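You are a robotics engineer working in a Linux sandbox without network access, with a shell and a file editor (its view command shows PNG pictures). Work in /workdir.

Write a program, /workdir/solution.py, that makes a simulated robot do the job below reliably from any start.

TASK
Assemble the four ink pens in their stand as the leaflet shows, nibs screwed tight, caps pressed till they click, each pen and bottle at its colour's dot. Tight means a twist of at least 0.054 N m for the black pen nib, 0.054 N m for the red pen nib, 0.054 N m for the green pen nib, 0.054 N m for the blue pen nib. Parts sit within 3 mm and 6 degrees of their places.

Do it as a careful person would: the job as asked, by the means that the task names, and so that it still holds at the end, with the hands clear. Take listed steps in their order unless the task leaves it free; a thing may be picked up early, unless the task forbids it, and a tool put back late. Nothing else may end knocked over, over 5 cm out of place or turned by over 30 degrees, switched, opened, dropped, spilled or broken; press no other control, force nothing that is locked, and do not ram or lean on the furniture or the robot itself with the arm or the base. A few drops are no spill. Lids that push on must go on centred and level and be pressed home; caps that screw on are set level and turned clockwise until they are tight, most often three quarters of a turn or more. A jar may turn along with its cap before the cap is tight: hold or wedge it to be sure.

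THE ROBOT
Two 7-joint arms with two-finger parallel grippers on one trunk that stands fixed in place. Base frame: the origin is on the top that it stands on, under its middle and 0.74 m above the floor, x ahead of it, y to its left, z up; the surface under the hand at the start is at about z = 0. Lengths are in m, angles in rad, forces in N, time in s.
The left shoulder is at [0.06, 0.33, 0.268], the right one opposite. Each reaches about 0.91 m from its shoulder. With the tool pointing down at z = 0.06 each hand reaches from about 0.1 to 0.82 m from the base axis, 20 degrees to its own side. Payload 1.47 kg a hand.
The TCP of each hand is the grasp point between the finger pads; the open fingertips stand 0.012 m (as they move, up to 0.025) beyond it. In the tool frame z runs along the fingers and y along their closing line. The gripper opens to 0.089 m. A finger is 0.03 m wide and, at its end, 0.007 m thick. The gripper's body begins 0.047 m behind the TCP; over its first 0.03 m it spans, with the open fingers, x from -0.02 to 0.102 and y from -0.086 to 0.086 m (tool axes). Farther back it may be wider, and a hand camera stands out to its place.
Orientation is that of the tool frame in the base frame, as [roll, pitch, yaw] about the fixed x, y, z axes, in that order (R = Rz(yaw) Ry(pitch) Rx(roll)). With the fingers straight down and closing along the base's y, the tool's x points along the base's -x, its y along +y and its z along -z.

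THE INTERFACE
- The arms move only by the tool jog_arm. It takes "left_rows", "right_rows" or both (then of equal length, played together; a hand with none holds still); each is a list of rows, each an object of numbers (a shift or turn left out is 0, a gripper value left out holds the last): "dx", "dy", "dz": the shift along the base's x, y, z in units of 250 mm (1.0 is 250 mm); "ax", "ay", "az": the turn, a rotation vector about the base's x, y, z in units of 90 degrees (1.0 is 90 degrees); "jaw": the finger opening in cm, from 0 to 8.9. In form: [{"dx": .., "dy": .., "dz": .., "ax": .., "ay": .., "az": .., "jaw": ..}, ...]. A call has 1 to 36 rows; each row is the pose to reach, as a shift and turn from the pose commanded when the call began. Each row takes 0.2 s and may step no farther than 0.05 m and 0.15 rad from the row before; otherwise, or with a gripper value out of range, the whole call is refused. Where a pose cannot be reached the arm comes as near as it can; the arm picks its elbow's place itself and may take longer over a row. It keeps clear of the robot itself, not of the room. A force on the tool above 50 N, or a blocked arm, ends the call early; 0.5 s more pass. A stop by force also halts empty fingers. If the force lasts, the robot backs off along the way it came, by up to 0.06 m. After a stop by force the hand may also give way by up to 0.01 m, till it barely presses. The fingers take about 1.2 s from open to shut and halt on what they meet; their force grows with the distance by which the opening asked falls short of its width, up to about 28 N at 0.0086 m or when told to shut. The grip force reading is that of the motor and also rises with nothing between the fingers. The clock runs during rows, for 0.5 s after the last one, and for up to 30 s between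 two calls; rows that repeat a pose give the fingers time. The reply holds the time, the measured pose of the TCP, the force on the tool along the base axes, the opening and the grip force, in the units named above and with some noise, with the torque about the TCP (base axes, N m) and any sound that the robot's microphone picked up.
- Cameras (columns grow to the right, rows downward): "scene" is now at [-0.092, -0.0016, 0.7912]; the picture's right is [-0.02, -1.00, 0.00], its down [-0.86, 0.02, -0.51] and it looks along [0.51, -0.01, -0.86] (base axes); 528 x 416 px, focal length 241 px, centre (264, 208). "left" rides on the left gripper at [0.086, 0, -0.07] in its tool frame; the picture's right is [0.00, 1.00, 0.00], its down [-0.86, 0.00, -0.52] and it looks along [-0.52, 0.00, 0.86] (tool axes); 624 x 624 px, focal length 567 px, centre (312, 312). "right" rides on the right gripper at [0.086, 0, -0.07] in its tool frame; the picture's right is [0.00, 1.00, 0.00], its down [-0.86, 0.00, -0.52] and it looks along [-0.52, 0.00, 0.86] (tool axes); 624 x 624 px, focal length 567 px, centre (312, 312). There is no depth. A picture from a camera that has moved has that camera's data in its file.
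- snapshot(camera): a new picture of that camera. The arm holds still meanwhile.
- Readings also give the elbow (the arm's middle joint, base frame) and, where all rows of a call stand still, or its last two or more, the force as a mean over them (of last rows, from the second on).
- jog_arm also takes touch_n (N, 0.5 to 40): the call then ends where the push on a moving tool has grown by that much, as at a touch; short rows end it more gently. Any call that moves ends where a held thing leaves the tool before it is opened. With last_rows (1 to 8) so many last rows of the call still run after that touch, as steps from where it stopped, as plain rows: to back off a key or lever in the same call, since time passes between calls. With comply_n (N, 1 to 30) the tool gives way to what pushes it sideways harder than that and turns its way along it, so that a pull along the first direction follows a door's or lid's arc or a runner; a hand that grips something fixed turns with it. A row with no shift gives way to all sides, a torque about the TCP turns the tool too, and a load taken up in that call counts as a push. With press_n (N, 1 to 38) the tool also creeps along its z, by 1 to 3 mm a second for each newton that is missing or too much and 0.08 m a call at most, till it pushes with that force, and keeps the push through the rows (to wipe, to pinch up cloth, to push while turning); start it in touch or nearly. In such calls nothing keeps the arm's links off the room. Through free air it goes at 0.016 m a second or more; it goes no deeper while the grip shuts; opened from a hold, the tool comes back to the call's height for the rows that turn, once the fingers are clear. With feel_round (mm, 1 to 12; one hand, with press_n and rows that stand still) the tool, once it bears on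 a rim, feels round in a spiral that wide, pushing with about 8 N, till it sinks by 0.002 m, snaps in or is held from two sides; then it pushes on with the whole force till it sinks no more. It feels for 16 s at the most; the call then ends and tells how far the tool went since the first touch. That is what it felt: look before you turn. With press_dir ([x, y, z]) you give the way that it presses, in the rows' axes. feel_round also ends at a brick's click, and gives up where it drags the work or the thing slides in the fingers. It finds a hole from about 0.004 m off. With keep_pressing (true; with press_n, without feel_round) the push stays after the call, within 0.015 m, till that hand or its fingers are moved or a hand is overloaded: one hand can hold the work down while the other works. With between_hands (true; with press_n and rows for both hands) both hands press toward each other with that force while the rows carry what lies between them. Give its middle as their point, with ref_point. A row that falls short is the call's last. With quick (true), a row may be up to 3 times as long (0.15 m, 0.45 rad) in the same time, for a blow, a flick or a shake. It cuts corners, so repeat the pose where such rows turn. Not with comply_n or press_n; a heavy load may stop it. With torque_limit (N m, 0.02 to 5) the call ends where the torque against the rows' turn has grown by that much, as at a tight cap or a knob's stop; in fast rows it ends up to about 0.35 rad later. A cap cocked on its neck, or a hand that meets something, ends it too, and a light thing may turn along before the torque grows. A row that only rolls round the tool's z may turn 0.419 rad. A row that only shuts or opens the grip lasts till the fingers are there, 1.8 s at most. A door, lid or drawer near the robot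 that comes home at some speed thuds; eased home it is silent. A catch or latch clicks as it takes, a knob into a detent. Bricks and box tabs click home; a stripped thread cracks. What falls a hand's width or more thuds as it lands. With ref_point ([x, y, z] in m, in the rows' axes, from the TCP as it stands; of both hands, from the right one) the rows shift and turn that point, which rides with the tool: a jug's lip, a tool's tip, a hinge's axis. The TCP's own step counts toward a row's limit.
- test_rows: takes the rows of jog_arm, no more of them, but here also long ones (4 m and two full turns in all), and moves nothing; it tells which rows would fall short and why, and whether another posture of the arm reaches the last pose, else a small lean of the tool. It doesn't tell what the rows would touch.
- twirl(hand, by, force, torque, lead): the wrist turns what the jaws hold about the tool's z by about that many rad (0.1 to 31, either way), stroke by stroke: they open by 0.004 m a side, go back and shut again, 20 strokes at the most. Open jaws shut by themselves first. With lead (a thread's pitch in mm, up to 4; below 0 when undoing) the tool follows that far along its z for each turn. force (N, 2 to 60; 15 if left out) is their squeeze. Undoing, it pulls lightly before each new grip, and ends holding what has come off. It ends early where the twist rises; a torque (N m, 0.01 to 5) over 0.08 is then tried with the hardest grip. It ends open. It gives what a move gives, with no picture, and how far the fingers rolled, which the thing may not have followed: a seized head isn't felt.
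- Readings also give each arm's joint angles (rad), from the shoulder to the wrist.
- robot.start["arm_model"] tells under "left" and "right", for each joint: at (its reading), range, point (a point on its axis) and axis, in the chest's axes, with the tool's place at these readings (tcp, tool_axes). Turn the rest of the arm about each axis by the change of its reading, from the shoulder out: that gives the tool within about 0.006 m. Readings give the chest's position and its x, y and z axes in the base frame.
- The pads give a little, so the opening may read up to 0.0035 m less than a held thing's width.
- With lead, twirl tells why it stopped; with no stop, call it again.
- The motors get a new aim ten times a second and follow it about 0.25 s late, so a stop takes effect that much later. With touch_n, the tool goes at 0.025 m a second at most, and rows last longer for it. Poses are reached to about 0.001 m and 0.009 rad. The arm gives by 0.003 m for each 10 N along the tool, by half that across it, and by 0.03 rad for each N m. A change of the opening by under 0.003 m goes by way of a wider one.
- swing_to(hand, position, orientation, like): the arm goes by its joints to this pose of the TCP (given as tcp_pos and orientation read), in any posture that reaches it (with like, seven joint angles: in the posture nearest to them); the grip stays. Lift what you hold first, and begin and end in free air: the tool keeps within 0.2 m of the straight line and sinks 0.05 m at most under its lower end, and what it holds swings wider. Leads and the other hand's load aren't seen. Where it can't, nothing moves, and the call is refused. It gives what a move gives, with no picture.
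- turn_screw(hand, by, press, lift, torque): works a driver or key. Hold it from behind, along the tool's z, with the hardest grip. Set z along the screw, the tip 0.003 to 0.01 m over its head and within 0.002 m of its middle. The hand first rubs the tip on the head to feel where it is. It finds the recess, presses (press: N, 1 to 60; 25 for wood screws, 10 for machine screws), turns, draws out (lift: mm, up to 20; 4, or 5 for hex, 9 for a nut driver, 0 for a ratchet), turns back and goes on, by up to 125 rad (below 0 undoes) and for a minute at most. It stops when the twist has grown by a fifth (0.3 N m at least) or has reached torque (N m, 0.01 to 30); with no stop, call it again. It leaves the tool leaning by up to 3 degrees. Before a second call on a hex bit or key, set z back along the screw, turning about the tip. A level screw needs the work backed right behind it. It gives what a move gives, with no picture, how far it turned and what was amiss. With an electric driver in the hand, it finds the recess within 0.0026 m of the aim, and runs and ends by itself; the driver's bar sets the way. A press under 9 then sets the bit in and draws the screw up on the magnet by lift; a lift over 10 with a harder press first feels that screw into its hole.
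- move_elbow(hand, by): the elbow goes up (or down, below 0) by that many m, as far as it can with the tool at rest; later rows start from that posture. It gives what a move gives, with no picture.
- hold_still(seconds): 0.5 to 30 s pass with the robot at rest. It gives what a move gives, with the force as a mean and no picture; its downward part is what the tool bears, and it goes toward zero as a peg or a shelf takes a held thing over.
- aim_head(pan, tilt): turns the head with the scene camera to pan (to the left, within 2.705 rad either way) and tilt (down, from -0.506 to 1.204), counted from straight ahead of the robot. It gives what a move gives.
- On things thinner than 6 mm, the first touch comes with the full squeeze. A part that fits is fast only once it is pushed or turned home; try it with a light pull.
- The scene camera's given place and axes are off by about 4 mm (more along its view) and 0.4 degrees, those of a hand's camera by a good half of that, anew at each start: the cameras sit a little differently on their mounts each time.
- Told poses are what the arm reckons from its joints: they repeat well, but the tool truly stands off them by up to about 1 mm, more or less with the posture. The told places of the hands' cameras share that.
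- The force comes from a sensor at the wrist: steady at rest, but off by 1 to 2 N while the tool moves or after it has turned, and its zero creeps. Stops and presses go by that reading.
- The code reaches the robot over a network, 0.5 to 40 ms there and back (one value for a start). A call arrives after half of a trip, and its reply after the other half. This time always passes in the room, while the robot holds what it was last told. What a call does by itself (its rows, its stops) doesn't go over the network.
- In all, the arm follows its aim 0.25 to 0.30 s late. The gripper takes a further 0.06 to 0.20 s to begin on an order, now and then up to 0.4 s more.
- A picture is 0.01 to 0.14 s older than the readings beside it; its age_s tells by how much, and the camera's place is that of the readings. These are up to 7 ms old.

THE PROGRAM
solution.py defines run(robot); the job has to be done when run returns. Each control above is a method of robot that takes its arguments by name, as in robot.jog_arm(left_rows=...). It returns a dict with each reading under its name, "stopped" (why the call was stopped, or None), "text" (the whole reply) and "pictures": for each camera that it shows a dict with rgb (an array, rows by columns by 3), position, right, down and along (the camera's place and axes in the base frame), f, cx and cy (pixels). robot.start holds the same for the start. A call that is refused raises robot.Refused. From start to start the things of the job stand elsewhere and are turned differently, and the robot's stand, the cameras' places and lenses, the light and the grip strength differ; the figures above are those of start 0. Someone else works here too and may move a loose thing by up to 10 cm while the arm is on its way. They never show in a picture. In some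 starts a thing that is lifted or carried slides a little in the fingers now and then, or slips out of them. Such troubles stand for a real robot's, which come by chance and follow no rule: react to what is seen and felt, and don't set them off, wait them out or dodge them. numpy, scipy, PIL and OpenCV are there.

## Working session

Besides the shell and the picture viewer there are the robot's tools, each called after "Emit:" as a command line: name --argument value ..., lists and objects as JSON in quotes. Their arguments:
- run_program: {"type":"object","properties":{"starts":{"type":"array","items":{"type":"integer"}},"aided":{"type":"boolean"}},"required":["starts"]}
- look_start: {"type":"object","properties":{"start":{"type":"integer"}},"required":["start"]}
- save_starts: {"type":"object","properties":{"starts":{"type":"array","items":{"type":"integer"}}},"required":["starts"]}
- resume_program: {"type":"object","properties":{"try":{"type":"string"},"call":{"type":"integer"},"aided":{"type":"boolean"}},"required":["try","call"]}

Start 0 reads:
t: 0.0
left_tcp_pos: [0.359, 0.1561, 0.3172]
left_orientation: [-3.141, 0.0, 3.141]
left_ft_force: [0.0, 0.0, 0.0]
left_ft_torque: [0.0, 0.0, 0.0]
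left_opening: 0.089
left_finger_force: 0.0
left_joint angles: [1.075, -0.51, -0.428, 2.215, -0.206, 1.4, -2.41]
left_elbow: [0.0312, 0.429, 0.547]
right_tcp_pos: [0.4193, -0.1954, 0.263]
right_orientation: [-3.14, 0.0, 3.141]
right_ft_force: [0.0, 0.0, 0.0]
right_ft_torque: [0.0, 0.0, 0.0]
right_opening: 0.089
right_finger_force: 0.1
right_joint angles: [1.407, -0.525, -0.878, 2.236, -0.415, 1.285, -2.417]
right_elbow: [0.0811, -0.4528, 0.538]
chest position: [-0.0, 0.0001, 0.268]
chest axes: [[1.0, -0.0002, 0.0], [0.0002, 1.0, 0.0], [0.0, 0.0, 1.0]]
head pan, tilt: [-0.023, 1.037]
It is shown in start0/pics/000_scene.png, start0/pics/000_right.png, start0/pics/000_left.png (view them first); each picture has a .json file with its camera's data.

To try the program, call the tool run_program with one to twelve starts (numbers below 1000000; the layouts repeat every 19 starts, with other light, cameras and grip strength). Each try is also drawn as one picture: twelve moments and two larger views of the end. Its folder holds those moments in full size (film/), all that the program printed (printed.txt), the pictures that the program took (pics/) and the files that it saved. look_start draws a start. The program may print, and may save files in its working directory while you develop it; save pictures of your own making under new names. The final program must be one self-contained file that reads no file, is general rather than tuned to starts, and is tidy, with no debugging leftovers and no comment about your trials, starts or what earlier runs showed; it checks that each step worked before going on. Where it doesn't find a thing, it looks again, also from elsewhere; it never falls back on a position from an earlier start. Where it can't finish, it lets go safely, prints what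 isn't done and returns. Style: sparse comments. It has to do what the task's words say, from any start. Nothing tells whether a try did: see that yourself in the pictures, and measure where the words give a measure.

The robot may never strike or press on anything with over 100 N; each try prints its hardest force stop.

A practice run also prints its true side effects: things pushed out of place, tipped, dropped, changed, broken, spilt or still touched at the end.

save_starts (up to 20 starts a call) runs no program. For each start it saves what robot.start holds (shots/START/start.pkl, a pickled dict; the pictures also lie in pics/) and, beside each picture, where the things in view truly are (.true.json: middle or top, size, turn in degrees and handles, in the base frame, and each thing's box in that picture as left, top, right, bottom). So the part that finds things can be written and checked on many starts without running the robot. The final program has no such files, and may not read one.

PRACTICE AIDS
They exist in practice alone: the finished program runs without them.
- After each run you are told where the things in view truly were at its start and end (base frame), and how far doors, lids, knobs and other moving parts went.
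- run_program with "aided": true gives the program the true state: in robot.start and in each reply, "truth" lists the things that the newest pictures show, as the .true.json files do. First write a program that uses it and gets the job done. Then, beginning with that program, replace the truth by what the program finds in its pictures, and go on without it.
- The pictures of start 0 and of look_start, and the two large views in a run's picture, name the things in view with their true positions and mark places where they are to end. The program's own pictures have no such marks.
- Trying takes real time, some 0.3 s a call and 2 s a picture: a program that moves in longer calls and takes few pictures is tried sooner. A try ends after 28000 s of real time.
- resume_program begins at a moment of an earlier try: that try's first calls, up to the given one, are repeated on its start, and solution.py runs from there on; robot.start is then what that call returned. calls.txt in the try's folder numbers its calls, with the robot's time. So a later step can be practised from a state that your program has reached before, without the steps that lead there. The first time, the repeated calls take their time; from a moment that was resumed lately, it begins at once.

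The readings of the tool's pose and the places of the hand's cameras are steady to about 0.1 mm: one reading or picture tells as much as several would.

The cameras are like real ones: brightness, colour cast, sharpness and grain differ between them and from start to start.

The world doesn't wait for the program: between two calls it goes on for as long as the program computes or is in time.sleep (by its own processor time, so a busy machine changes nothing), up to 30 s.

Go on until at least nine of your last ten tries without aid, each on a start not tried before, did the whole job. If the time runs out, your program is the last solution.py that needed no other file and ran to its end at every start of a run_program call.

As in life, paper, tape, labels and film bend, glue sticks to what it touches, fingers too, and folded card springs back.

```bash
cd /workdir; ls -laR . | head -50; nproc; free -g; python3 -V; python3 -c "import cv2, scipy, numpy; print(cv2.__version__, scipy.__version__, numpy.__version__)"; for f in start0/pics/*.json; do echo $f; cat $f; echo; done
```

```text
.:
total 16
drwxr-xr-x  4 agent agent 4096 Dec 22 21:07 .
drwxr-xr-x 22 root  root  4096 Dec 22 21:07 ..
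drwxr-xr-x  2 agent agent 4096 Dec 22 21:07 pics
drwxr-xr-x  3 agent agent 4096 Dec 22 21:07 start0

./pics:
total 8
drwxr-xr-x 2 agent agent 4096 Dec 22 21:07 .
drwxr-xr-x 4 agent agent 4096 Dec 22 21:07 ..

./start0:
total 12
drwxr-xr-x 3 agent agent 4096 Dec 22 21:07 .
drwxr-xr-x 4 agent agent 4096 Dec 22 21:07 ..
drwxr-xr-x 2 agent agent 4096 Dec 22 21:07 pics

./start0/pics:
total 1304
drwxr-xr-x 2 agent agent   4096 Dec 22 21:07 .
drwxr-xr-x 3 agent agent   4096 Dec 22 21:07 ..
-rw-r--r-- 1 agent agent    196 Jan  1  1970 000_left.json
-rw-r--r-- 1 agent agent 568677 Jan  1  1970 000_left.png
-rw-r--r-- 1 agent agent    197 Jan  1  1970 000_right.json
-rw-r--r-- 1 agent agent 441726 Jan  1  1970 000_right.png
-rw-r--r-- 1 agent agent    200 Jan  1  1970 000_scene.json
-rw-r--r-- 1 agent agent 300291 Jan  1  1970 000_scene.png
2
               total        used        free      shared  buff/cache   available
Mem:               3           0           3           0           0           3
Swap:              0           0           0
Python 3.13.15
4.12.0 1.16.1 2.3.5
start0/pics/000_left.json
{"position": [0.2739, 0.1556, 0.3879], "right": [0.0007, 1.0, -0.0014], "down": [0.8558, 0.0001, 0.5173], "along": [0.5173, -0.0016, -0.8558], "f": 567.0, "cx": 312.0, "cy": 312.0, "age_s": 0.024}
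start0/pics/000_right.json
{"position": [0.3336, -0.1943, 0.3329], "right": [-0.0002, 1.0, -0.0024], "down": [0.8559, 0.0014, 0.5171], "along": [0.5171, -0.0019, -0.8559], "f": 567.0, "cx": 312.0, "cy": 312.0, "age_s": 0.04}
start0/pics/000_scene.json
{"position": [-0.092, -0.0016, 0.7912], "right": [-0.0231, -0.9997, 0.0], "down": [-0.8604, 0.0198, -0.5093], "along": [0.5092, -0.0117, -0.8606], "f": 241.4, "cx": 264.0, "cy": 208.0, "age_s": 0.054}
```

View /workdir/start0/pics/000_scene.png

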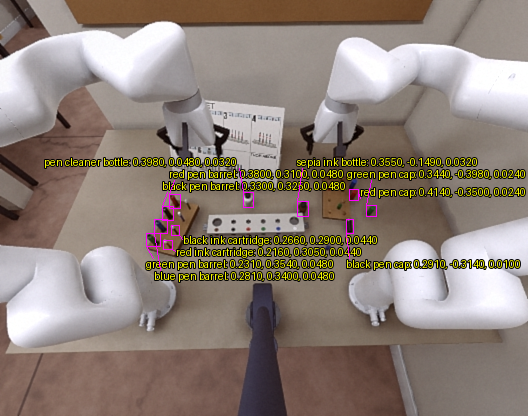

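View /workdir/start0/pics/000_right.png

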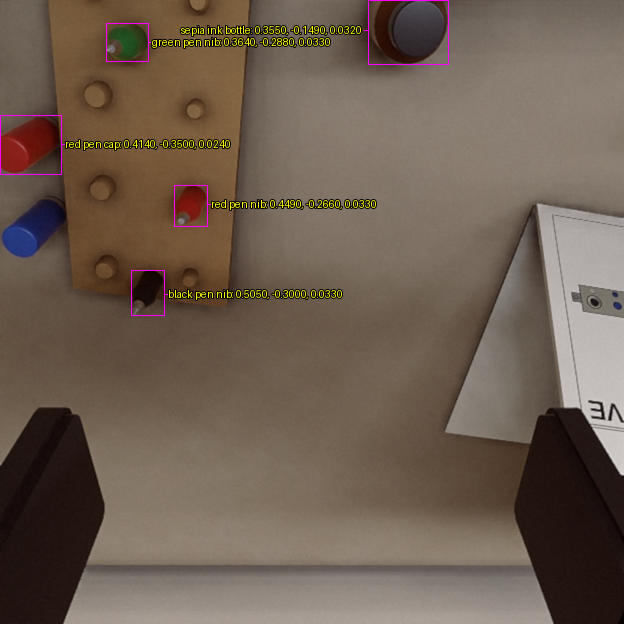

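View /workdir/start0/pics/000_left.png

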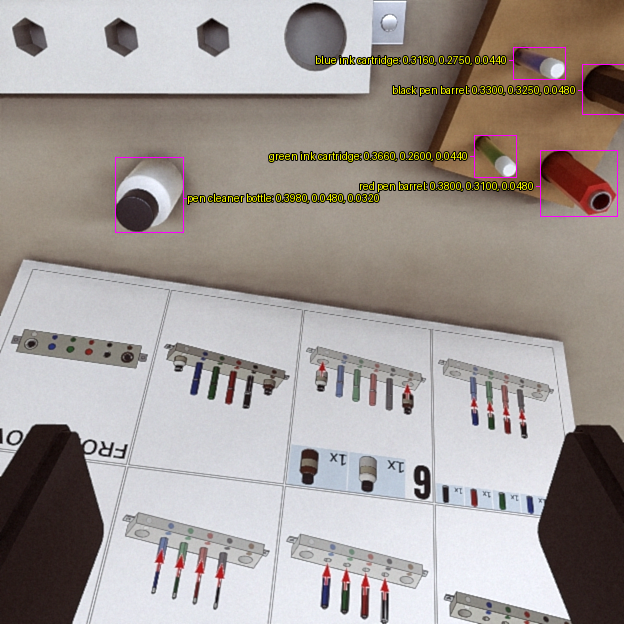

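Emit:
save_starts --starts '[0,1,2,3,4,5,6,7,8,9,10,11,12,13,14,15,16,17,18]'

```text
shots/0: start.pkl, pics/000_scene.true.json, pics/000_right.true.json, pics/000_left.true.json
shots/1: start.pkl, pics/000_scene.true.json, pics/000_right.true.json, pics/000_left.true.json
shots/2: start.pkl, pics/000_scene.true.json, pics/000_right.true.json, pics/000_left.true.json
shots/3: start.pkl, pics/000_scene.true.json, pics/000_right.true.json, pics/000_left.true.json
shots/4: start.pkl, pics/000_scene.true.json, pics/000_right.true.json, pics/000_left.true.json
shots/5: start.pkl, pics/000_scene.true.json, pics/000_right.true.json, pics/000_left.true.json
shots/6: start.pkl, pics/000_scene.true.json, pics/000_right.true.json, pics/000_left.true.json
shots/7: start.pkl, pics/000_scene.true.json, pics/000_right.true.json, pics/000_left.true.json
shots/8: start.pkl, pics/000_scene.true.json, pics/000_right.true.json, pics/000_left.true.json
shots/9: start.pkl, pics/000_scene.true.json, pics/000_right.true.json, pics/000_left.true.json
shots/10: start.pkl, pics/000_scene.true.json, pics/000_right.true.json, pics/000_left.true.json
shots/11: start.pkl, pics/000_scene.true.json, pics/000_right.true.json, pics/000_left.true.json
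shots/12: start.pkl, pics/000_scene.true.json, pics/000_right.true.json, pics/000_left.true.json
shots/13: start.pkl, pics/000_scene.true.json, pics/000_right.true.json, pics/000_left.true.json
shots/14: start.pkl, pics/000_scene.true.json, pics/000_right.true.json, pics/000_left.true.json
shots/15: start.pkl, pics/000_scene.true.json, pics/000_right.true.json, pics/000_left.true.json
shots/16: start.pkl, pics/000_scene.true.json, pics/000_right.true.json, pics/000_left.true.json
shots/17: start.pkl, pics/000_scene.true.json, pics/000_right.true.json, pics/000_left.true.json
shots/18: start.pkl, pics/000_scene.true.json, pics/000_right.true.json, pics/000_left.true.json
```

Emit:
look_start --start 1

```text
t: 0.0
left_tcp_pos: [0.3891, 0.044, 0.3029]
left_orientation: [-3.141, 0.001, -3.141]
left_ft_force: [0.0, 0.0, 0.0]
left_ft_torque: [0.0, 0.0, 0.0]
left_opening: 0.0887
left_finger_force: 0.1
left_joint angles: [0.564, -0.148, 0.141, 1.986, 0.021, 1.302, -2.445]
left_elbow: [0.0631, 0.3189, 0.5659]
right_tcp_pos: [0.3991, -0.2919, 0.2689]
right_orientation: [-3.141, 0.0, -3.141]
right_ft_force: [0.0, 0.0, 0.0]
right_ft_torque: [0.0, 0.0, 0.0]
right_opening: 0.0887
right_finger_force: 0.1
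right_joint angles: [1.164, -0.738, -0.808, 2.334, -0.518, 1.395, -2.538]
right_elbow: [0.027, -0.502, 0.509]
chest position: [-0.0002, -0.0, 0.2681]
chest axes: [[1.0, -0.0002, 0.0], [0.0002, 1.0, 0.0], [0.0, 0.0, 1.0]]
head pan, tilt: [-0.117, 1.042]
pictures: runs/002_start1/pics/000_scene.png, runs/002_start1/pics/000_right.png, runs/002_start1/pics/000_left.png
```

```bash
cd /workdir; ls shots/0 shots/0/pics; cat shots/0/pics/000_scene.true.json; echo; cat shots/0/pics/000_right.true.json; echo; python3 -c "
import pickle
s=pickle.load(open('shots/0/start.pkl','rb'))
for k,v in s.items():
    if k=='pictures':
        for c,p in v.items(): print(c,{a:(b if a!='rgb' else b.shape) for a,b in p.items()})
    else: print(k,repr(v))
"
```

```text
shots/0:
pics
start.pkl

shots/0/pics:
000_left.json
000_left.png
000_left.true.json
000_right.json
000_right.png
000_right.true.json
000_scene.json
000_scene.png
000_scene.true.json
{"time_s": 0.0, "things": [{"name": "black pen barrel", "centre": [0.33, 0.325, 0.048], "size": [0.017, 0.02, 0.084], "yaw": -106.0, "tilt": 0, "foot_top_z": [0.006, 0.09], "box": [162, 206, 173, 220]}, {"name": "black ink cartridge", "centre": [0.266, 0.29, 0.044], "size": [0.009, 0.009, 0.076], "yaw": -106.0, "tilt": 0, "foot_top_z": [0.006, 0.082], "box": [171, 225, 179, 235]}, {"name": "red pen barrel", "centre": [0.38, 0.31, 0.048], "size": [0.017, 0.02, 0.084], "yaw": -106.0, "tilt": 0, "foot_top_z": [0.006, 0.09], "box": [169, 194, 180, 208]}, {"name": "red ink cartridge", "centre": [0.216, 0.305, 0.044], "size": [0.009, 0.009, 0.076], "yaw": -106.0, "tilt": 0, "foot_top_z": [0.006, 0.082], "box": [163, 240, 172, 249]}, {"name": "green pen barrel", "centre": [0.231, 0.354, 0.048], "size": [0.017, 0.02, 0.084], "yaw": -106.0, "tilt": 0, "foot_top_z":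 [0.006, 0.09], "box": [146, 233, 160, 246]}, {"name": "green ink cartridge", "centre": [0.366, 0.26, 0.044], "size": [0.009, 0.009, 0.076], "yaw": -106.0, "tilt": 0, "foot_top_z": [0.006, 0.082]}, {"name": "blue pen barrel", "centre": [0.281, 0.34, 0.048], "size": [0.017, 0.02, 0.084], "yaw": -106.0, "tilt": 0, "foot_top_z": [0.006, 0.09], "box": [154, 219, 167, 233]}, {"name": "blue ink cartridge", "centre": [0.316, 0.275, 0.044], "size": [0.009, 0.009, 0.076], "yaw": -106.0, "tilt": 0, "foot_top_z": [0.006, 0.082]}, {"name": "sepia ink bottle", "centre": [0.355, -0.149, 0.032], "size": [0.034, 0.034, 0.064], "yaw": 148.0, "tilt": 0, "foot_top_z": [0.0, 0.064], "box": [297, 201, 308, 216]}, {"name": "pen cleaner bottle", "centre": [0.398, 0.048, 0.032], "size": [0.034, 0.034, 0.064], "yaw": 14.0, "tilt": 0, "foot_top_z": [0.0, 0.064], "box": [243, 192, 253, 207]}, {"name": "black pen nib", "centre": [0.505, -0.3, 0.033], "size": [0.015, 0.015, 0.042], "yaw": -33.0, "tilt": 0, "foot_top_z": [0.012, 0.054]}, {"name": "black pen cap", "centre": [0.291, -0.314, 0.01], "size": [0.02, 0.02, 0.048], "yaw": 82.0, "tilt": 90, "foot_top_z": [-0.002, 0.021], "box": [346, 219, 353, 233]}, {"name": "red pen nib", "centre": [0.449, -0.266, 0.033], "size": [0.015, 0.015, 0.042], "yaw": -98.0, "tilt": 0, "foot_top_z": [0.012, 0.054]}, {"name": "red pen cap", "centre": [0.414, -0.35, 0.024], "size": [0.02, 0.02, 0.048], "yaw": 29.0, "tilt": 0, "foot_top_z": [0.0, 0.048], "box": [349, 189, 358, 200]}, {"name": "green pen nib", "centre": [0.364, -0.288, 0.033], "size": [0.015, 0.015, 0.042], "yaw": -177.0, "tilt": 0, "foot_top_z": [0.012, 0.054]}, {"name": "green pen cap", "centre": [0.344, -0.398, 0.024], "size": [0.02, 0.02, 0.048], "yaw": -158.0, "tilt": 0, "foot_top_z": [0.0, 0.048],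 "box": [366, 205, 376, 216]}]}
{"time_s": 0.0, "things": [{"name": "black pen barrel", "centre": [0.33, 0.325, 0.048], "size": [0.017, 0.02, 0.084], "yaw": -106.0, "tilt": 0, "foot_top_z": [0.006, 0.09]}, {"name": "black ink cartridge", "centre": [0.266, 0.29, 0.044], "size": [0.009, 0.009, 0.076], "yaw": -106.0, "tilt": 0, "foot_top_z": [0.006, 0.082]}, {"name": "red pen barrel", "centre": [0.38, 0.31, 0.048], "size": [0.017, 0.02, 0.084], "yaw": -106.0, "tilt": 0, "foot_top_z": [0.006, 0.09]}, {"name": "red ink cartridge", "centre": [0.216, 0.305, 0.044], "size": [0.009, 0.009, 0.076], "yaw": -106.0, "tilt": 0, "foot_top_z": [0.006, 0.082]}, {"name": "green pen barrel", "centre": [0.231, 0.354, 0.048], "size": [0.017, 0.02, 0.084], "yaw": -106.0, "tilt": 0, "foot_top_z": [0.006, 0.09]}, {"name": "green ink cartridge", "centre": [0.366, 0.26, 0.044], "size": [0.009, 0.009, 0.076], "yaw": -106.0, "tilt": 0, "foot_top_z": [0.006, 0.082]}, {"name": "blue pen barrel", "centre": [0.281, 0.34, 0.048], "size": [0.017, 0.02, 0.084], "yaw": -106.0, "tilt": 0, "foot_top_z": [0.006, 0.09]}, {"name": "blue ink cartridge", "centre": [0.316, 0.275, 0.044], "size": [0.009, 0.009, 0.076], "yaw": -106.0, "tilt": 0, "foot_top_z": [0.006, 0.082]}, {"name": "sepia ink bottle", "centre": [0.355, -0.149, 0.032], "size": [0.034, 0.034, 0.064], "yaw": 148.0, "tilt": 0, "foot_top_z": [0.0, 0.064], "box": [368, 0, 448, 64]}, {"name": "pen cleaner bottle", "centre": [0.398, 0.048, 0.032], "size": [0.034, 0.034, 0.064], "yaw": 14.0, "tilt": 0, "foot_top_z": [0.0, 0.064]}, {"name": "black pen nib", "centre": [0.505, -0.3, 0.033], "size": [0.015, 0.015, 0.042], "yaw": -33.0, "tilt": 0, "foot_top_z": [0.012, 0.054], "box": [131, 270, 164, 315]}, {"name": "black pen cap", "centre": [0.291, -0.314, 0.01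], "size": [0.02, 0.02, 0.048], "yaw": 82.0, "tilt": 90, "foot_top_z": [-0.002, 0.021]}, {"name": "red pen nib", "centre": [0.449, -0.266, 0.033], "size": [0.015, 0.015, 0.042], "yaw": -98.0, "tilt": 0, "foot_top_z": [0.012, 0.054], "box": [174, 185, 207, 226]}, {"name": "red pen cap", "centre": [0.414, -0.35, 0.024], "size": [0.02, 0.02, 0.048], "yaw": 29.0, "tilt": 0, "foot_top_z": [0.0, 0.048], "box": [0, 115, 61, 174]}, {"name": "green pen nib", "centre": [0.364, -0.288, 0.033], "size": [0.015, 0.015, 0.042], "yaw": -177.0, "tilt": 0, "foot_top_z": [0.012, 0.054], "box": [106, 23, 148, 61]}, {"name": "green pen cap", "centre": [0.344, -0.398, 0.024], "size": [0.02, 0.02, 0.048], "yaw": -158.0, "tilt": 0, "foot_top_z": [0.0, 0.048]}]}
stopped None
text 't: 0.0\nleft_tcp_pos: [0.359, 0.1561, 0.3172]\nleft_orientation: [-3.141, 0.0, 3.141]\nleft_ft_force: [0.0, 0.0, 0.0]\nleft_ft_torque: [0.0, 0.0, 0.0]\nleft_opening: 0.089\nleft_finger_force: 0.0\nleft_joint angles: [1.075, -0.51, -0.428, 2.215, -0.206, 1.4, -2.41]\nleft_elbow: [0.0312, 0.429, 0.547]\nright_tcp_pos: [0.4193, -0.1954, 0.263]\nright_orientation: [-3.14, 0.0, 3.141]\nright_ft_force: [0.0, 0.0, 0.0]\nright_ft_torque: [0.0, 0.0, 0.0]\nright_opening: 0.089\nright_finger_force: 0.1\nright_joint angles: [1.407, -0.525, -0.878, 2.236, -0.415, 1.285, -2.417]\nright_elbow: [0.0811, -0.4528, 0.538]\nchest position: [-0.0, 0.0001, 0.268]\nchest axes: [[1.0, -0.0002, 0.0], [0.0002, 1.0, 0.0], [0.0, 0.0, 1.0]]\nhead pan, tilt: [-0.023, 1.037]'
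t 0.0
left_tcp_pos [0.359, 0.1561, 0.3172]
left_orientation [-3.141, 0.0, 3.141]
left_ft_force [0.0, 0.0, 0.0]
left_ft_torque [0.0, 0.0, 0.0]
left_opening 0.089
left_finger_force 0.0
left_joint angles [1.075, -0.51, -0.428, 2.215, -0.206, 1.4, -2.41]
left_elbow [0.0312, 0.429, 0.547]
right_tcp_pos [0.4193, -0.1954, 0.263]
right_orientation [-3.14, 0.0, 3.141]
right_ft_force [0.0, 0.0, 0.0]
right_ft_torque [0.0, 0.0, 0.0]
right_opening 0.089
right_finger_force 0.1
right_joint angles [1.407, -0.525, -0.878, 2.236, -0.415, 1.285, -2.417]
right_elbow [0.0811, -0.4528, 0.538]
chest position [-0.0, 0.0001, 0.268]
chest axes [[1.0, -0.0002, 0.0], [0.0002, 1.0, 0.0], [0.0, 0.0, 1.0]]
head pan, tilt [-0.023, 1.037]
scene {'position': array([-0.092 , -0.0016,  0.7912]), 'right': array([-0.0231, -0.9997,  0.    ]), 'down': array([-0.8604,  0.0198, -0.5093]), 'along': array([ 0.5092, -0.0117, -0.8606]), 'f': 241.4, 'cx': 264.0, 'cy': 208.0, 'age_s': 0.054, 'rgb': (416, 528, 3)}
right {'position': array([ 0.3336, -0.1943,  0.3329]), 'right': array([-2.0e-04,  1.0e+00, -2.4e-03]), 'down': array([0.8559, 0.0014, 0.5171]), 'along': array([ 0.5171, -0.0019, -0.8559]), 'f': 567.0, 'cx': 312.0, 'cy': 312.0, 'age_s': 0.04, 'rgb': (624, 624, 3)}
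left {'position': array([0.2739, 0.1556, 0.3879]), 'right': array([ 7.0e-04,  1.0e+00, -1.4e-03]), 'down': array([8.558e-01, 1.000e-04, 5.173e-01]), 'along': array([ 0.5173, -0.0016, -0.8558]), 'f': 567.0, 'cx': 312.0, 'cy': 312.0, 'age_s': 0.024, 'rgb': (624, 624, 3)}
arm_model {'left': {'at': [1.07442, -0.50876, -0.42761, 2.21447, -0.20647, 1.39993, -2.41065], 'range': [[-3.05433, 3.05433], [-2.02458, 2.05949], [-3.05433, 3.05433], [-0.05236, 3.15905], [-3.05433, 3.05433], [-1.65806, 3.10669], [-3.05433, 3.05433]], 'point': [[0.06, 0.33, 0.0], [0.06, 0.33, 0.0], [-0.008, 0.4555, 0.2559], [0.031, 0.4292, 0.2792], [0.3025, 0.207, 0.2959], [0.3025, 0.207, 0.2959], [0.3591, 0.1562, 0.1989]], 'axis': [[0.0, 0.0, -1.0], [0.8794, 0.4762, 0.0], [0.232, -0.4284, -0.8733], [0.6278, 0.7517, -0.202], [-0.7336, 0.6581, 0.1696], [0.6678, 0.7443, 0.0], [-0.0004, 0.0003, 1.0]], 'slides': [False, False, False, False, False, False, False], 'tcp': [0.3591, 0.1562, 0.0491], 'tool_axes': [[-1.0, 0.0004, -0.0004], [0.0004, 1.0, -0.0003], [0.0004, -0.0003, -1.0]]}, 'right': {'at': [1.40691, -0.52517, -0.8779, 2.23629, -0.41521, 1.28526, -2.41763], 'range': [[-3.05433, 3.05433], [-2.02458, 2.05949], [-3.05433, 3.05433], [-0.05236, 3.15905], [-3.05433, 3.05433], [-1.65806, 3.10669], [-3.05433, 3.05433]], 'point': [[0.06, -0.33, 0.0], [0.06, -0.33, 0.0], [0.036, -0.4749, 0.2535], [0.0806, -0.4529, 0.2704], [0.3624, -0.2453, 0.2417], [0.3624, -0.2453, 0.2417], [0.4193, -0.1951, 0.1447]], 'axis': [[0.0, 0.0, 1.0], [-0.9866, 0.1632, 0.0], [-0.0818, -0.4947, 0.8652], [-0.5215, 0.761, 0.3858], [0.7186, 0.6356, -0.2823], [-0.6628, 0.7488, -0.0013], [0.0004, -0.0013, -1.0]], 'slides': [False, False, False, False, False, False, False], 'tcp': [0.4194, -0.1953, -0.0051], 'tool_axes': [[-1.0, -0.0006, -0.0004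], [-0.0006, 1.0, -0.0013], [0.0004, -0.0013, -1.0]]}}
```

View /workdir/runs/002_start1/pics/000_scene.png

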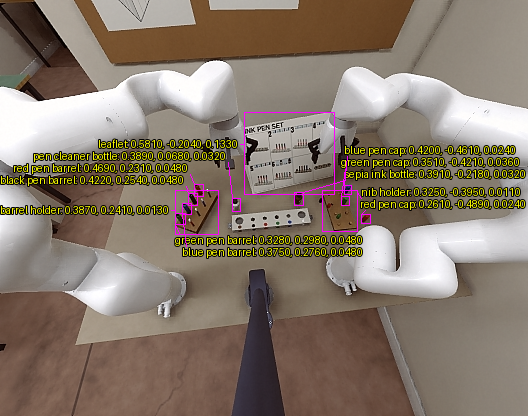

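```bash
cd /workdir; mkdir -p dev; cat > dev/tab.py <<'E'
import json,glob,pickle
for s in range(19):
    T={}
    for f in glob.glob(f'shots/{s}/pics/*.true.json'):
        for t in json.load(open(f))['things']: T[t['name']]=t
    st=pickle.load(open(f'shots/{s}/start.pkl','rb'))
    print('== start',s,st['left_tcp_pos'],st['right_tcp_pos'],st['head pan, tilt'],st['chest position'])
    for n in sorted(T,key=lambda n:n.split()[::-1]):
        t=T[n]; print('  ',n,t['centre'],t['yaw'],t.get('tilt'), t['size'] if ('pen ' not in n and 'ink' not in n) or 'stand' in n else '', {k:v for k,v in t.items() if k not in('name','centre','yaw','tilt','size','box','foot_top_z')} or '')
E
python3 dev/tab.py | head -230
python3 - <<'E'
import cv2,numpy as np
ims=[cv2.resize(cv2.imread(f'/workdir/shots/{s}/pics/000_scene.png')[80:300,90:440],None,fx=1.4,fy=1.4,interpolation=cv2.INTER_CUBIC) for s in range(19)]
ims.append(ims[0]*0)
cv2.imwrite('/workdir/pics/mos.png',np.vstack([np.hstack(ims[i:i+4]) for i in range(0,20,4)]))
E
```

```text
== start 0 [0.359, 0.1561, 0.3172] [0.4193, -0.1954, 0.263] [-0.023, 1.037] [-0.0, 0.0001, 0.268]
   black pen barrel [0.33, 0.325, 0.048] -106.0 0  
   blue pen barrel [0.281, 0.34, 0.048] -106.0 0  
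   green pen barrel [0.231, 0.354, 0.048] -106.0 0  
   red pen barrel [0.38, 0.31, 0.048] -106.0 0  
   pen cleaner bottle [0.398, 0.048, 0.032] 14.0 0  
   sepia ink bottle [0.355, -0.149, 0.032] 148.0 0  
   black pen cap [0.291, -0.314, 0.01] 82.0 90  
   green pen cap [0.344, -0.398, 0.024] -158.0 0  
   red pen cap [0.414, -0.35, 0.024] 29.0 0  
   black ink cartridge [0.266, 0.29, 0.044] -106.0 0  
   blue ink cartridge [0.316, 0.275, 0.044] -106.0 0  
   green ink cartridge [0.366, 0.26, 0.044] -106.0 0  
   red ink cartridge [0.216, 0.305, 0.044] -106.0 0  
   black pen nib [0.505, -0.3, 0.033] -33.0 0  
   green pen nib [0.364, -0.288, 0.033] -177.0 0  
   red pen nib [0.449, -0.266, 0.033] -98.0 0  
== start 1 [0.3891, 0.044, 0.3029] [0.3991, -0.2919, 0.2689] [-0.117, 1.042] [-0.0002, -0.0, 0.2681]
   black pen barrel [0.422, 0.254, 0.048] -116.0 0  
   blue pen barrel [0.375, 0.276, 0.048] -116.0 0  
   green pen barrel [0.328, 0.298, 0.048] -116.0 0  
   red pen barrel [0.469, 0.231, 0.048] -116.0 0  
   pen cleaner bottle [0.389, 0.068, 0.032] 173.0 0  
   sepia ink bottle [0.391, -0.218, 0.032] -11.0 0  
   blue pen cap [0.42, -0.461, 0.024] -7.0 0  
   green pen cap [0.351, -0.421, 0.036] -90.0 0  
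   red pen cap [0.261, -0.489, 0.024] 43.0 0  
   blue ink cartridge [0.399, 0.207, 0.044] -116.0 0  
   green ink cartridge [0.446, 0.184, 0.044] -116.0 0  
   barrel holder [0.387, 0.241, 0.013] -116.0 0 [0.1, 0.2, 0.026] 
   nib holder [0.325, -0.395, 0.011] -90.0 0 [0.1, 0.2, 0.022] 
   leaflet [0.581, -0.204, 0.133] -81.0 0 [0.42, 0.193, 0.265] 
   black pen nib [0.379, -0.325, 0.021] 133.0 0  
   red pen nib [0.34, -0.349, 0.033] -147.0 0  
== start 2 [0.4237, 0.1845, 0.2653] [0.3789, -0.0981, 0.3364] [-0.017, 1.061] [-0.0, 0.0, 0.268]
   black pen barrel [0.318, 0.388, 0.048] -78.0 0  
   blue pen barrel [0.267, 0.377, 0.048] -78.0 0  
   green pen barrel [0.216, 0.367, 0.048] -78.0 0  
   red pen barrel [0.368, 0.398, 0.048] -78.0 0  
   pen cleaner bottle [0.411, 0.191, 0.032] -2.0 0  
   sepia ink bottle [0.397, -0.118, 0.032] -116.0 0  
   black pen cap [0.279, -0.387, 0.024] 98.0 0  
   green pen cap [0.323, -0.379, 0.024] -138.0 0  
   red pen cap [0.299, -0.321, 0.036] -90.0 0  
   black ink cartridge [0.277, 0.326, 0.044] -78.0 0  
   blue ink cartridge [0.328, 0.337, 0.044] -78.0 0  
   green ink cartridge [0.379, 0.347, 0.044] -78.0 0  
   red ink cartridge [0.226, 0.316, 0.044] -78.0 0  
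   black pen nib [0.467, -0.251, 0.021] 127.0 0  
   green pen nib [0.299, -0.269, 0.033] -90.0 0  
   red pen nib [0.321, -0.225, 0.021] 86.0 0  
== start 3 [0.4565, 0.0773, 0.2552] [0.3676, -0.2815, 0.3202] [-0.182, 1.03] [-0.0002, -0.0002, 0.2682]
   black pen barrel [0.339, 0.315, 0.048] -64.0 0  
   blue pen barrel [0.293, 0.292, 0.048] -64.0 0  
   green pen barrel [0.246, 0.269, 0.048] -64.0 0  
   red pen barrel [0.386, 0.338, 0.048] -64.0 0  
   pen cleaner bottle [0.466, 0.01, 0.032] 25.0 0  
   sepia ink bottle [0.523, -0.337, 0.032] -32.0 0  
   black pen cap [0.192, -0.39, 0.024] -22.0 0  
   blue pen cap [0.382, -0.467, 0.024] -73.0 0  
   green pen cap [0.323, -0.363, 0.036] -93.0 0  
   red pen cap [0.318, -0.474, 0.024] -77.0 0  
   barrel holder [0.327, 0.28, 0.013] -64.0 0 [0.1, 0.2, 0.026] 
   nib holder [0.298, -0.336, 0.011] -93.0 0 [0.1, 0.2, 0.022] 
   leaflet [0.622, -0.052, 0.133] -90.0 0 [0.42, 0.193, 0.265] 
   black pen nib [0.369, -0.299, 0.033] -35.0 0  
   red pen nib [0.326, -0.311, 0.033] -93.0 0  
== start 4 [0.4621, 0.0241, 0.3247] [0.1175, -0.618, 0.2833] [-0.143, 1.117] [0.0001, 0.0001, 0.2679]
   black pen barrel [0.265, 0.253, 0.048] -119.0 0  
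   blue pen barrel [0.22, 0.278, 0.048] -119.0 0  
   green pen barrel [0.174, 0.303, 0.048] -119.0 0  
   red pen barrel [0.311, 0.228, 0.048] -119.0 0  
   pen cleaner bottle [0.299, -0.031, 0.032] -94.0 0  
   sepia ink bottle [0.294, -0.193, 0.032] -46.0 0  
   black pen cap [0.123, -0.483, 0.024] -179.0 0  
   blue pen cap [0.37, -0.452, 0.024] 63.0 0  
   green pen cap [0.251, -0.467, 0.024] -74.0 0  
   red pen cap [0.199, -0.421, 0.036] -90.0 0  
   barrel holder [0.23, 0.242, 0.013] -119.0 0 [0.1, 0.2, 0.026] 
   nib holder [0.225, -0.395, 0.011] -90.0 0 [0.1, 0.2, 0.022] 
   leaflet [0.506, -0.109, 0.133] -97.0 0 [0.42, 0.193, 0.265] 
   black pen nib [0.37, -0.358, 0.021] -11.0 0  
== start 5 [0.3712, 0.1243, 0.3188] [0.3601, -0.1542, 0.3382] [-0.052, 1.063] [-0.0, -0.0001, 0.2679]
   black pen barrel [0.329, 0.322, 0.048] -69.0 0  
   blue pen barrel [0.281, 0.303, 0.048] -69.0 0  
   green pen barrel [0.232, 0.285, 0.048] -69.0 0  
   red pen barrel [0.378, 0.34, 0.048] -69.0 0  
   pen cleaner bottle [0.354, 0.143, 0.032] 150.0 0  
   sepia ink bottle [0.373, -0.117, 0.032] -147.0 0  
   black pen cap [0.25, -0.342, 0.036] 11.0 0  
   green pen cap [0.334, -0.425, 0.024] 138.0 0  
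   red pen cap [0.3, -0.466, 0.024] 110.0 0  
   black ink cartridge [0.299, 0.255, 0.044] -69.0 0  
   blue ink cartridge [0.348, 0.273, 0.044] -69.0 0  
   green ink cartridge [0.396, 0.291, 0.044] -69.0 0  
   black pen nib [0.451, -0.346, 0.021] -32.0 0  
   blue pen nib [0.211, -0.204, 0.008] 4.0 90  
   green pen nib [0.298, -0.305, 0.033] 94.0 0  
   red pen nib [0.361, -0.256, 0.033] -8.0 0  
== start 6 [0.5199, 0.0494, 0.349] [0.4119, -0.4168, 0.2826] [-0.318, 1.072] [-0.0002, -0.0, 0.268]
   black pen barrel [0.333, 0.245, 0.048] -88.0 0  
   blue pen barrel [0.281, 0.243, 0.048] -88.0 0  
   green pen barrel [0.229, 0.241, 0.048] -88.0 0  
   red pen barrel [0.385, 0.246, 0.048] -88.0 0  
   pen cleaner bottle [0.412, 0.003, 0.032] -16.0 0  
   sepia ink bottle [0.415, -0.25, 0.032] -141.0 0  
   blue pen cap [0.364, -0.42, 0.01] 109.0 90  
   green pen cap [0.377, -0.48, 0.024] 75.0 0  
   black ink cartridge [0.283, 0.191, 0.044] -88.0 0  
   blue ink cartridge [0.335, 0.193, 0.044] -88.0 0  
   green ink cartridge [0.387, 0.194, 0.044] -88.0 0  
   red ink cartridge [0.231, 0.189, 0.044] -88.0 0  
   barrel holder [0.308, 0.218, 0.013] -88.0 0 [0.1, 0.2, 0.026] 
   nib holder [0.236, -0.431, 0.011] -71.0 0 [0.1, 0.2, 0.022] 
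   leaflet [0.571, -0.027, 0.133] -84.0 0 [0.42, 0.193, 0.265] 
   black pen nib [0.394, -0.322, 0.021] 39.0 0  
== start 7 [0.4432, 0.2634, 0.2925] [0.4265, -0.179, 0.246] [-0.04, 1.014] [0.0001, -0.0001, 0.2681]
   black pen barrel [0.41, 0.379, 0.048] -109.0 0  
   blue pen barrel [0.361, 0.396, 0.048] -109.0 0  
   green pen barrel [0.312, 0.413, 0.048] -109.0 0  
   red pen barrel [0.459, 0.362, 0.048] -109.0 0  
   pen cleaner bottle [0.423, 0.009, 0.032] 4.0 0  
   sepia ink bottle [0.404, -0.102, 0.032] 53.0 0  
   black pen cap [0.189, -0.288, 0.024] -147.0 0  
   green pen cap [0.349, -0.41, 0.024] 52.0 0  
   red pen cap [0.301, -0.403, 0.024] 7.0 0  
   black ink cartridge [0.344, 0.347, 0.044] -109.0 0  
   blue ink cartridge [0.393, 0.33, 0.044] -109.0 0  
   green ink cartridge [0.442, 0.313, 0.044] -109.0 0  
   red ink cartridge [0.295, 0.364, 0.044] -109.0 0  
   black pen nib [0.393, -0.226, 0.021] 69.0 0  
   green pen nib [0.321, -0.278, 0.033] -92.0 0  
   red pen nib [0.373, -0.28, 0.033] -92.0 0  
== start 8 [0.4721, 0.2997, 0.2593] [0.4325, -0.1651, 0.298] [0.099, 1.11] [-0.0, -0.0001, 0.2681]
   black pen barrel [0.325, 0.405, 0.048] -100.0 0  
   blue pen barrel [0.273, 0.414, 0.048] -100.0 0  
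   green pen barrel [0.222, 0.423, 0.048] -100.0 0  
   red pen barrel [0.376, 0.395, 0.048] -100.0 0  
   pen cleaner bottle [0.407, 0.048, 0.032] -59.0 0  
   sepia ink bottle [0.398, -0.137, 0.032] 31.0 0  
   black pen cap [0.267, -0.376, 0.024] -108.0 0  
   blue pen cap [0.498, -0.344, 0.024] 148.0 0  
   green pen cap [0.352, -0.39, 0.024] 140.0 0  
   red pen cap [0.311, -0.409, 0.024] -173.0 0  
   barrel holder [0.294, 0.384, 0.013] -100.0 0 [0.1, 0.2, 0.026] 
   nib holder [0.239, -0.272, 0.011] -84.0 0 [0.1, 0.2, 0.022] 
   leaflet [0.616, -0.011, 0.133] -100.0 0 [0.42, 0.193, 0.265] 
   black pen nib [0.367, -0.277, 0.008] -68.0 90  
   blue pen nib [0.168, -0.286, 0.033] 90.0 0  
== start 9 [0.4621, -0.0267, 0.3467] [0.0683, -0.7308, 0.2469] [-0.312, 1.093] [-0.0, 0.0001, 0.268]
   black pen barrel [0.254, 0.209, 0.048] -74.0 0  
   blue pen barrel [0.204, 0.195, 0.048] -74.0 0  
   green pen barrel [0.154, 0.18, 0.048] -74.0 0  
   red pen barrel [0.303, 0.224, 0.048] -74.0 0  
   pen cleaner bottle [0.449, -0.211, 0.032] 119.0 0  
   sepia ink bottle [0.385, -0.303, 0.032] 11.0 0  
   blue pen cap [0.406, -0.591, 0.024] 71.0 0  
   green pen cap [0.354, -0.612, 0.024] 20.0 0  
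   black ink cartridge [0.218, 0.145, 0.044] -74.0 0  
   blue ink cartridge [0.268, 0.16, 0.044] -74.0 0  
   green ink cartridge [0.318, 0.174, 0.044] -74.0 0  
   red ink cartridge [0.168, 0.13, 0.044] -74.0 0  
   nib holder [0.321, -0.502, 0.011] -89.0 0 [0.1, 0.2, 0.022] 
   leaflet [0.625, -0.218, 0.133] -102.0 0 [0.42, 0.193, 0.265] 
   black pen nib [0.462, -0.487, 0.021] 35.0 0  
== start 10 [0.4618, 0.041, 0.2243] [0.3799, -0.2648, 0.3232] [-0.185, 1.079] [-0.0001, -0.0, 0.2681]
   black pen barrel [0.323, 0.275, 0.048] -87.0 0  
   blue pen barrel [0.271, 0.272, 0.048] -87.0 0  
   green pen barrel [0.219, 0.27, 0.048] -87.0 0  
   red pen barrel [0.375, 0.278, 0.048] -87.0 0  
   pen cleaner bottle [0.403, 0.054, 0.032] -119.0 0  
   sepia ink bottle [0.385, -0.301, 0.032] 2.0 0  
   blue pen cap [0.358, -0.438, 0.036] 13.0 0  
   green pen cap [0.326, -0.51, 0.024] -32.0 0  
   red pen cap [0.288, -0.48, 0.01] 3.0 90  
   barrel holder [0.299, 0.248, 0.013] -87.0 0 [0.1, 0.2, 0.026] 
   nib holder [0.311, -0.404, 0.011] -86.0 0 [0.1, 0.2, 0.022] 
   leaflet [0.605, -0.162, 0.133] -85.0 0 [0.42, 0.193, 0.265] 
   black pen nib [0.349, -0.308, 0.007] 150.0 108  
== start 11 [0.4617, -0.0305, 0.2615] [0.3416, -0.4804, 0.252] [-0.321, 1.091] [-0.0001, -0.0001, 0.268]
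   black pen barrel [0.242, 0.195, 0.048] -78.0 0  
   blue pen barrel [0.191, 0.184, 0.048] -78.0 0  
   green pen barrel [0.14, 0.173, 0.048] -78.0 0  
   red pen barrel [0.293, 0.205, 0.048] -78.0 0  
   pen cleaner bottle [0.394, -0.153, 0.032] 84.0 0  
   sepia ink bottle [0.406, -0.298, 0.032] 118.0 0  
   black pen cap [0.306, -0.587, 0.024] 128.0 0  
   blue pen cap [0.387, -0.515, 0.036] -44.0 0  
   green pen cap [0.349, -0.494, 0.036] -90.0 0  
   red pen cap [0.322, -0.54, 0.036] 162.0 0  
   barrel holder [0.222, 0.164, 0.013] -78.0 0 [0.1, 0.2, 0.026] 
   nib holder [0.325, -0.495, 0.011] -90.0 0 [0.1, 0.2, 0.022] 
   leaflet [0.57, -0.225, 0.133] -92.0 0 [0.42, 0.193, 0.265] 
   black pen nib [0.458, -0.475, 0.021] 26.0 0  
   green pen nib [0.331, -0.42, 0.021] 76.0 0  
   red pen nib [0.368, -0.385, 0.021] -88.0 0  
== start 12 [0.429, 0.1734, 0.2738] [0.3635, -0.1467, 0.3367] [-0.099, 1.023] [0.0001, -0.0002, 0.268]
   black pen barrel [0.39, 0.335, 0.048] -96.0 0  
   blue pen barrel [0.338, 0.34, 0.048] -96.0 0  
   green pen barrel [0.286, 0.346, 0.048] -96.0 0  
   red pen barrel [0.442, 0.33, 0.048] -96.0 0  
   pen cleaner bottle [0.391, -0.055, 0.032] 118.0 0  
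   sepia ink bottle [0.407, -0.177, 0.032] 106.0 0  
   black pen cap [0.254, -0.422, 0.024] -120.0 0  
   blue pen cap [0.469, -0.403, 0.024] 81.0 0  
   green pen cap [0.396, -0.405, 0.024] -30.0 0  
   red pen cap [0.312, -0.412, 0.024] 83.0 0  
   blue ink cartridge [0.384, 0.283, 0.044] -96.0 0  
   green ink cartridge [0.436, 0.278, 0.044] -96.0 0  
   barrel holder [0.361, 0.312, 0.013] -96.0 0 [0.1, 0.2, 0.026] 
   black pen nib [0.434, -0.349, 0.021] -172.0 0  
   green pen nib [0.327, -0.253, 0.021] -43.0 0  
   red pen nib [0.412, -0.279, 0.021] -156.0 0  
== start 13 [0.3819, 0.0858, 0.3088] [0.3731, -0.2736, 0.3215] [-0.175, 1.023] [-0.0001, -0.0001, 0.268]
   black pen barrel [0.413, 0.271, 0.048] -107.0 0  
   blue pen barrel [0.363, 0.287, 0.048] -107.0 0  
   green pen barrel [0.314, 0.302, 0.048] -107.0 0  
   red pen barrel [0.463, 0.256, 0.048] -107.0 0  
   pen cleaner bottle [0.44, 0.004, 0.032] 145.0 0  
   sepia ink bottle [0.457, -0.236, 0.032] -34.0 0  
   black pen cap [0.232, -0.433, 0.036] -178.0 0  
   green pen cap [0.331, -0.47, 0.01] 2.0 90  
   red pen cap [0.291, -0.475, 0.024] 91.0 0  
   black ink cartridge [0.348, 0.237, 0.044] -107.0 0  
   blue ink cartridge [0.397, 0.222, 0.044] -107.0 0  
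   green ink cartridge [0.447, 0.206, 0.044] -107.0 0  
   red ink cartridge [0.298, 0.253, 0.044] -107.0 0  
   black pen nib [0.466, -0.33, 0.021] -14.0 0  
   green pen nib [0.29, -0.318, 0.021] -141.0 0  
   red pen nib [0.312, -0.369, 0.033] 152.0 0  Exception ignored on flushing sys.stdout:
BrokenPipeError: [Errno 32] Broken pipe
```

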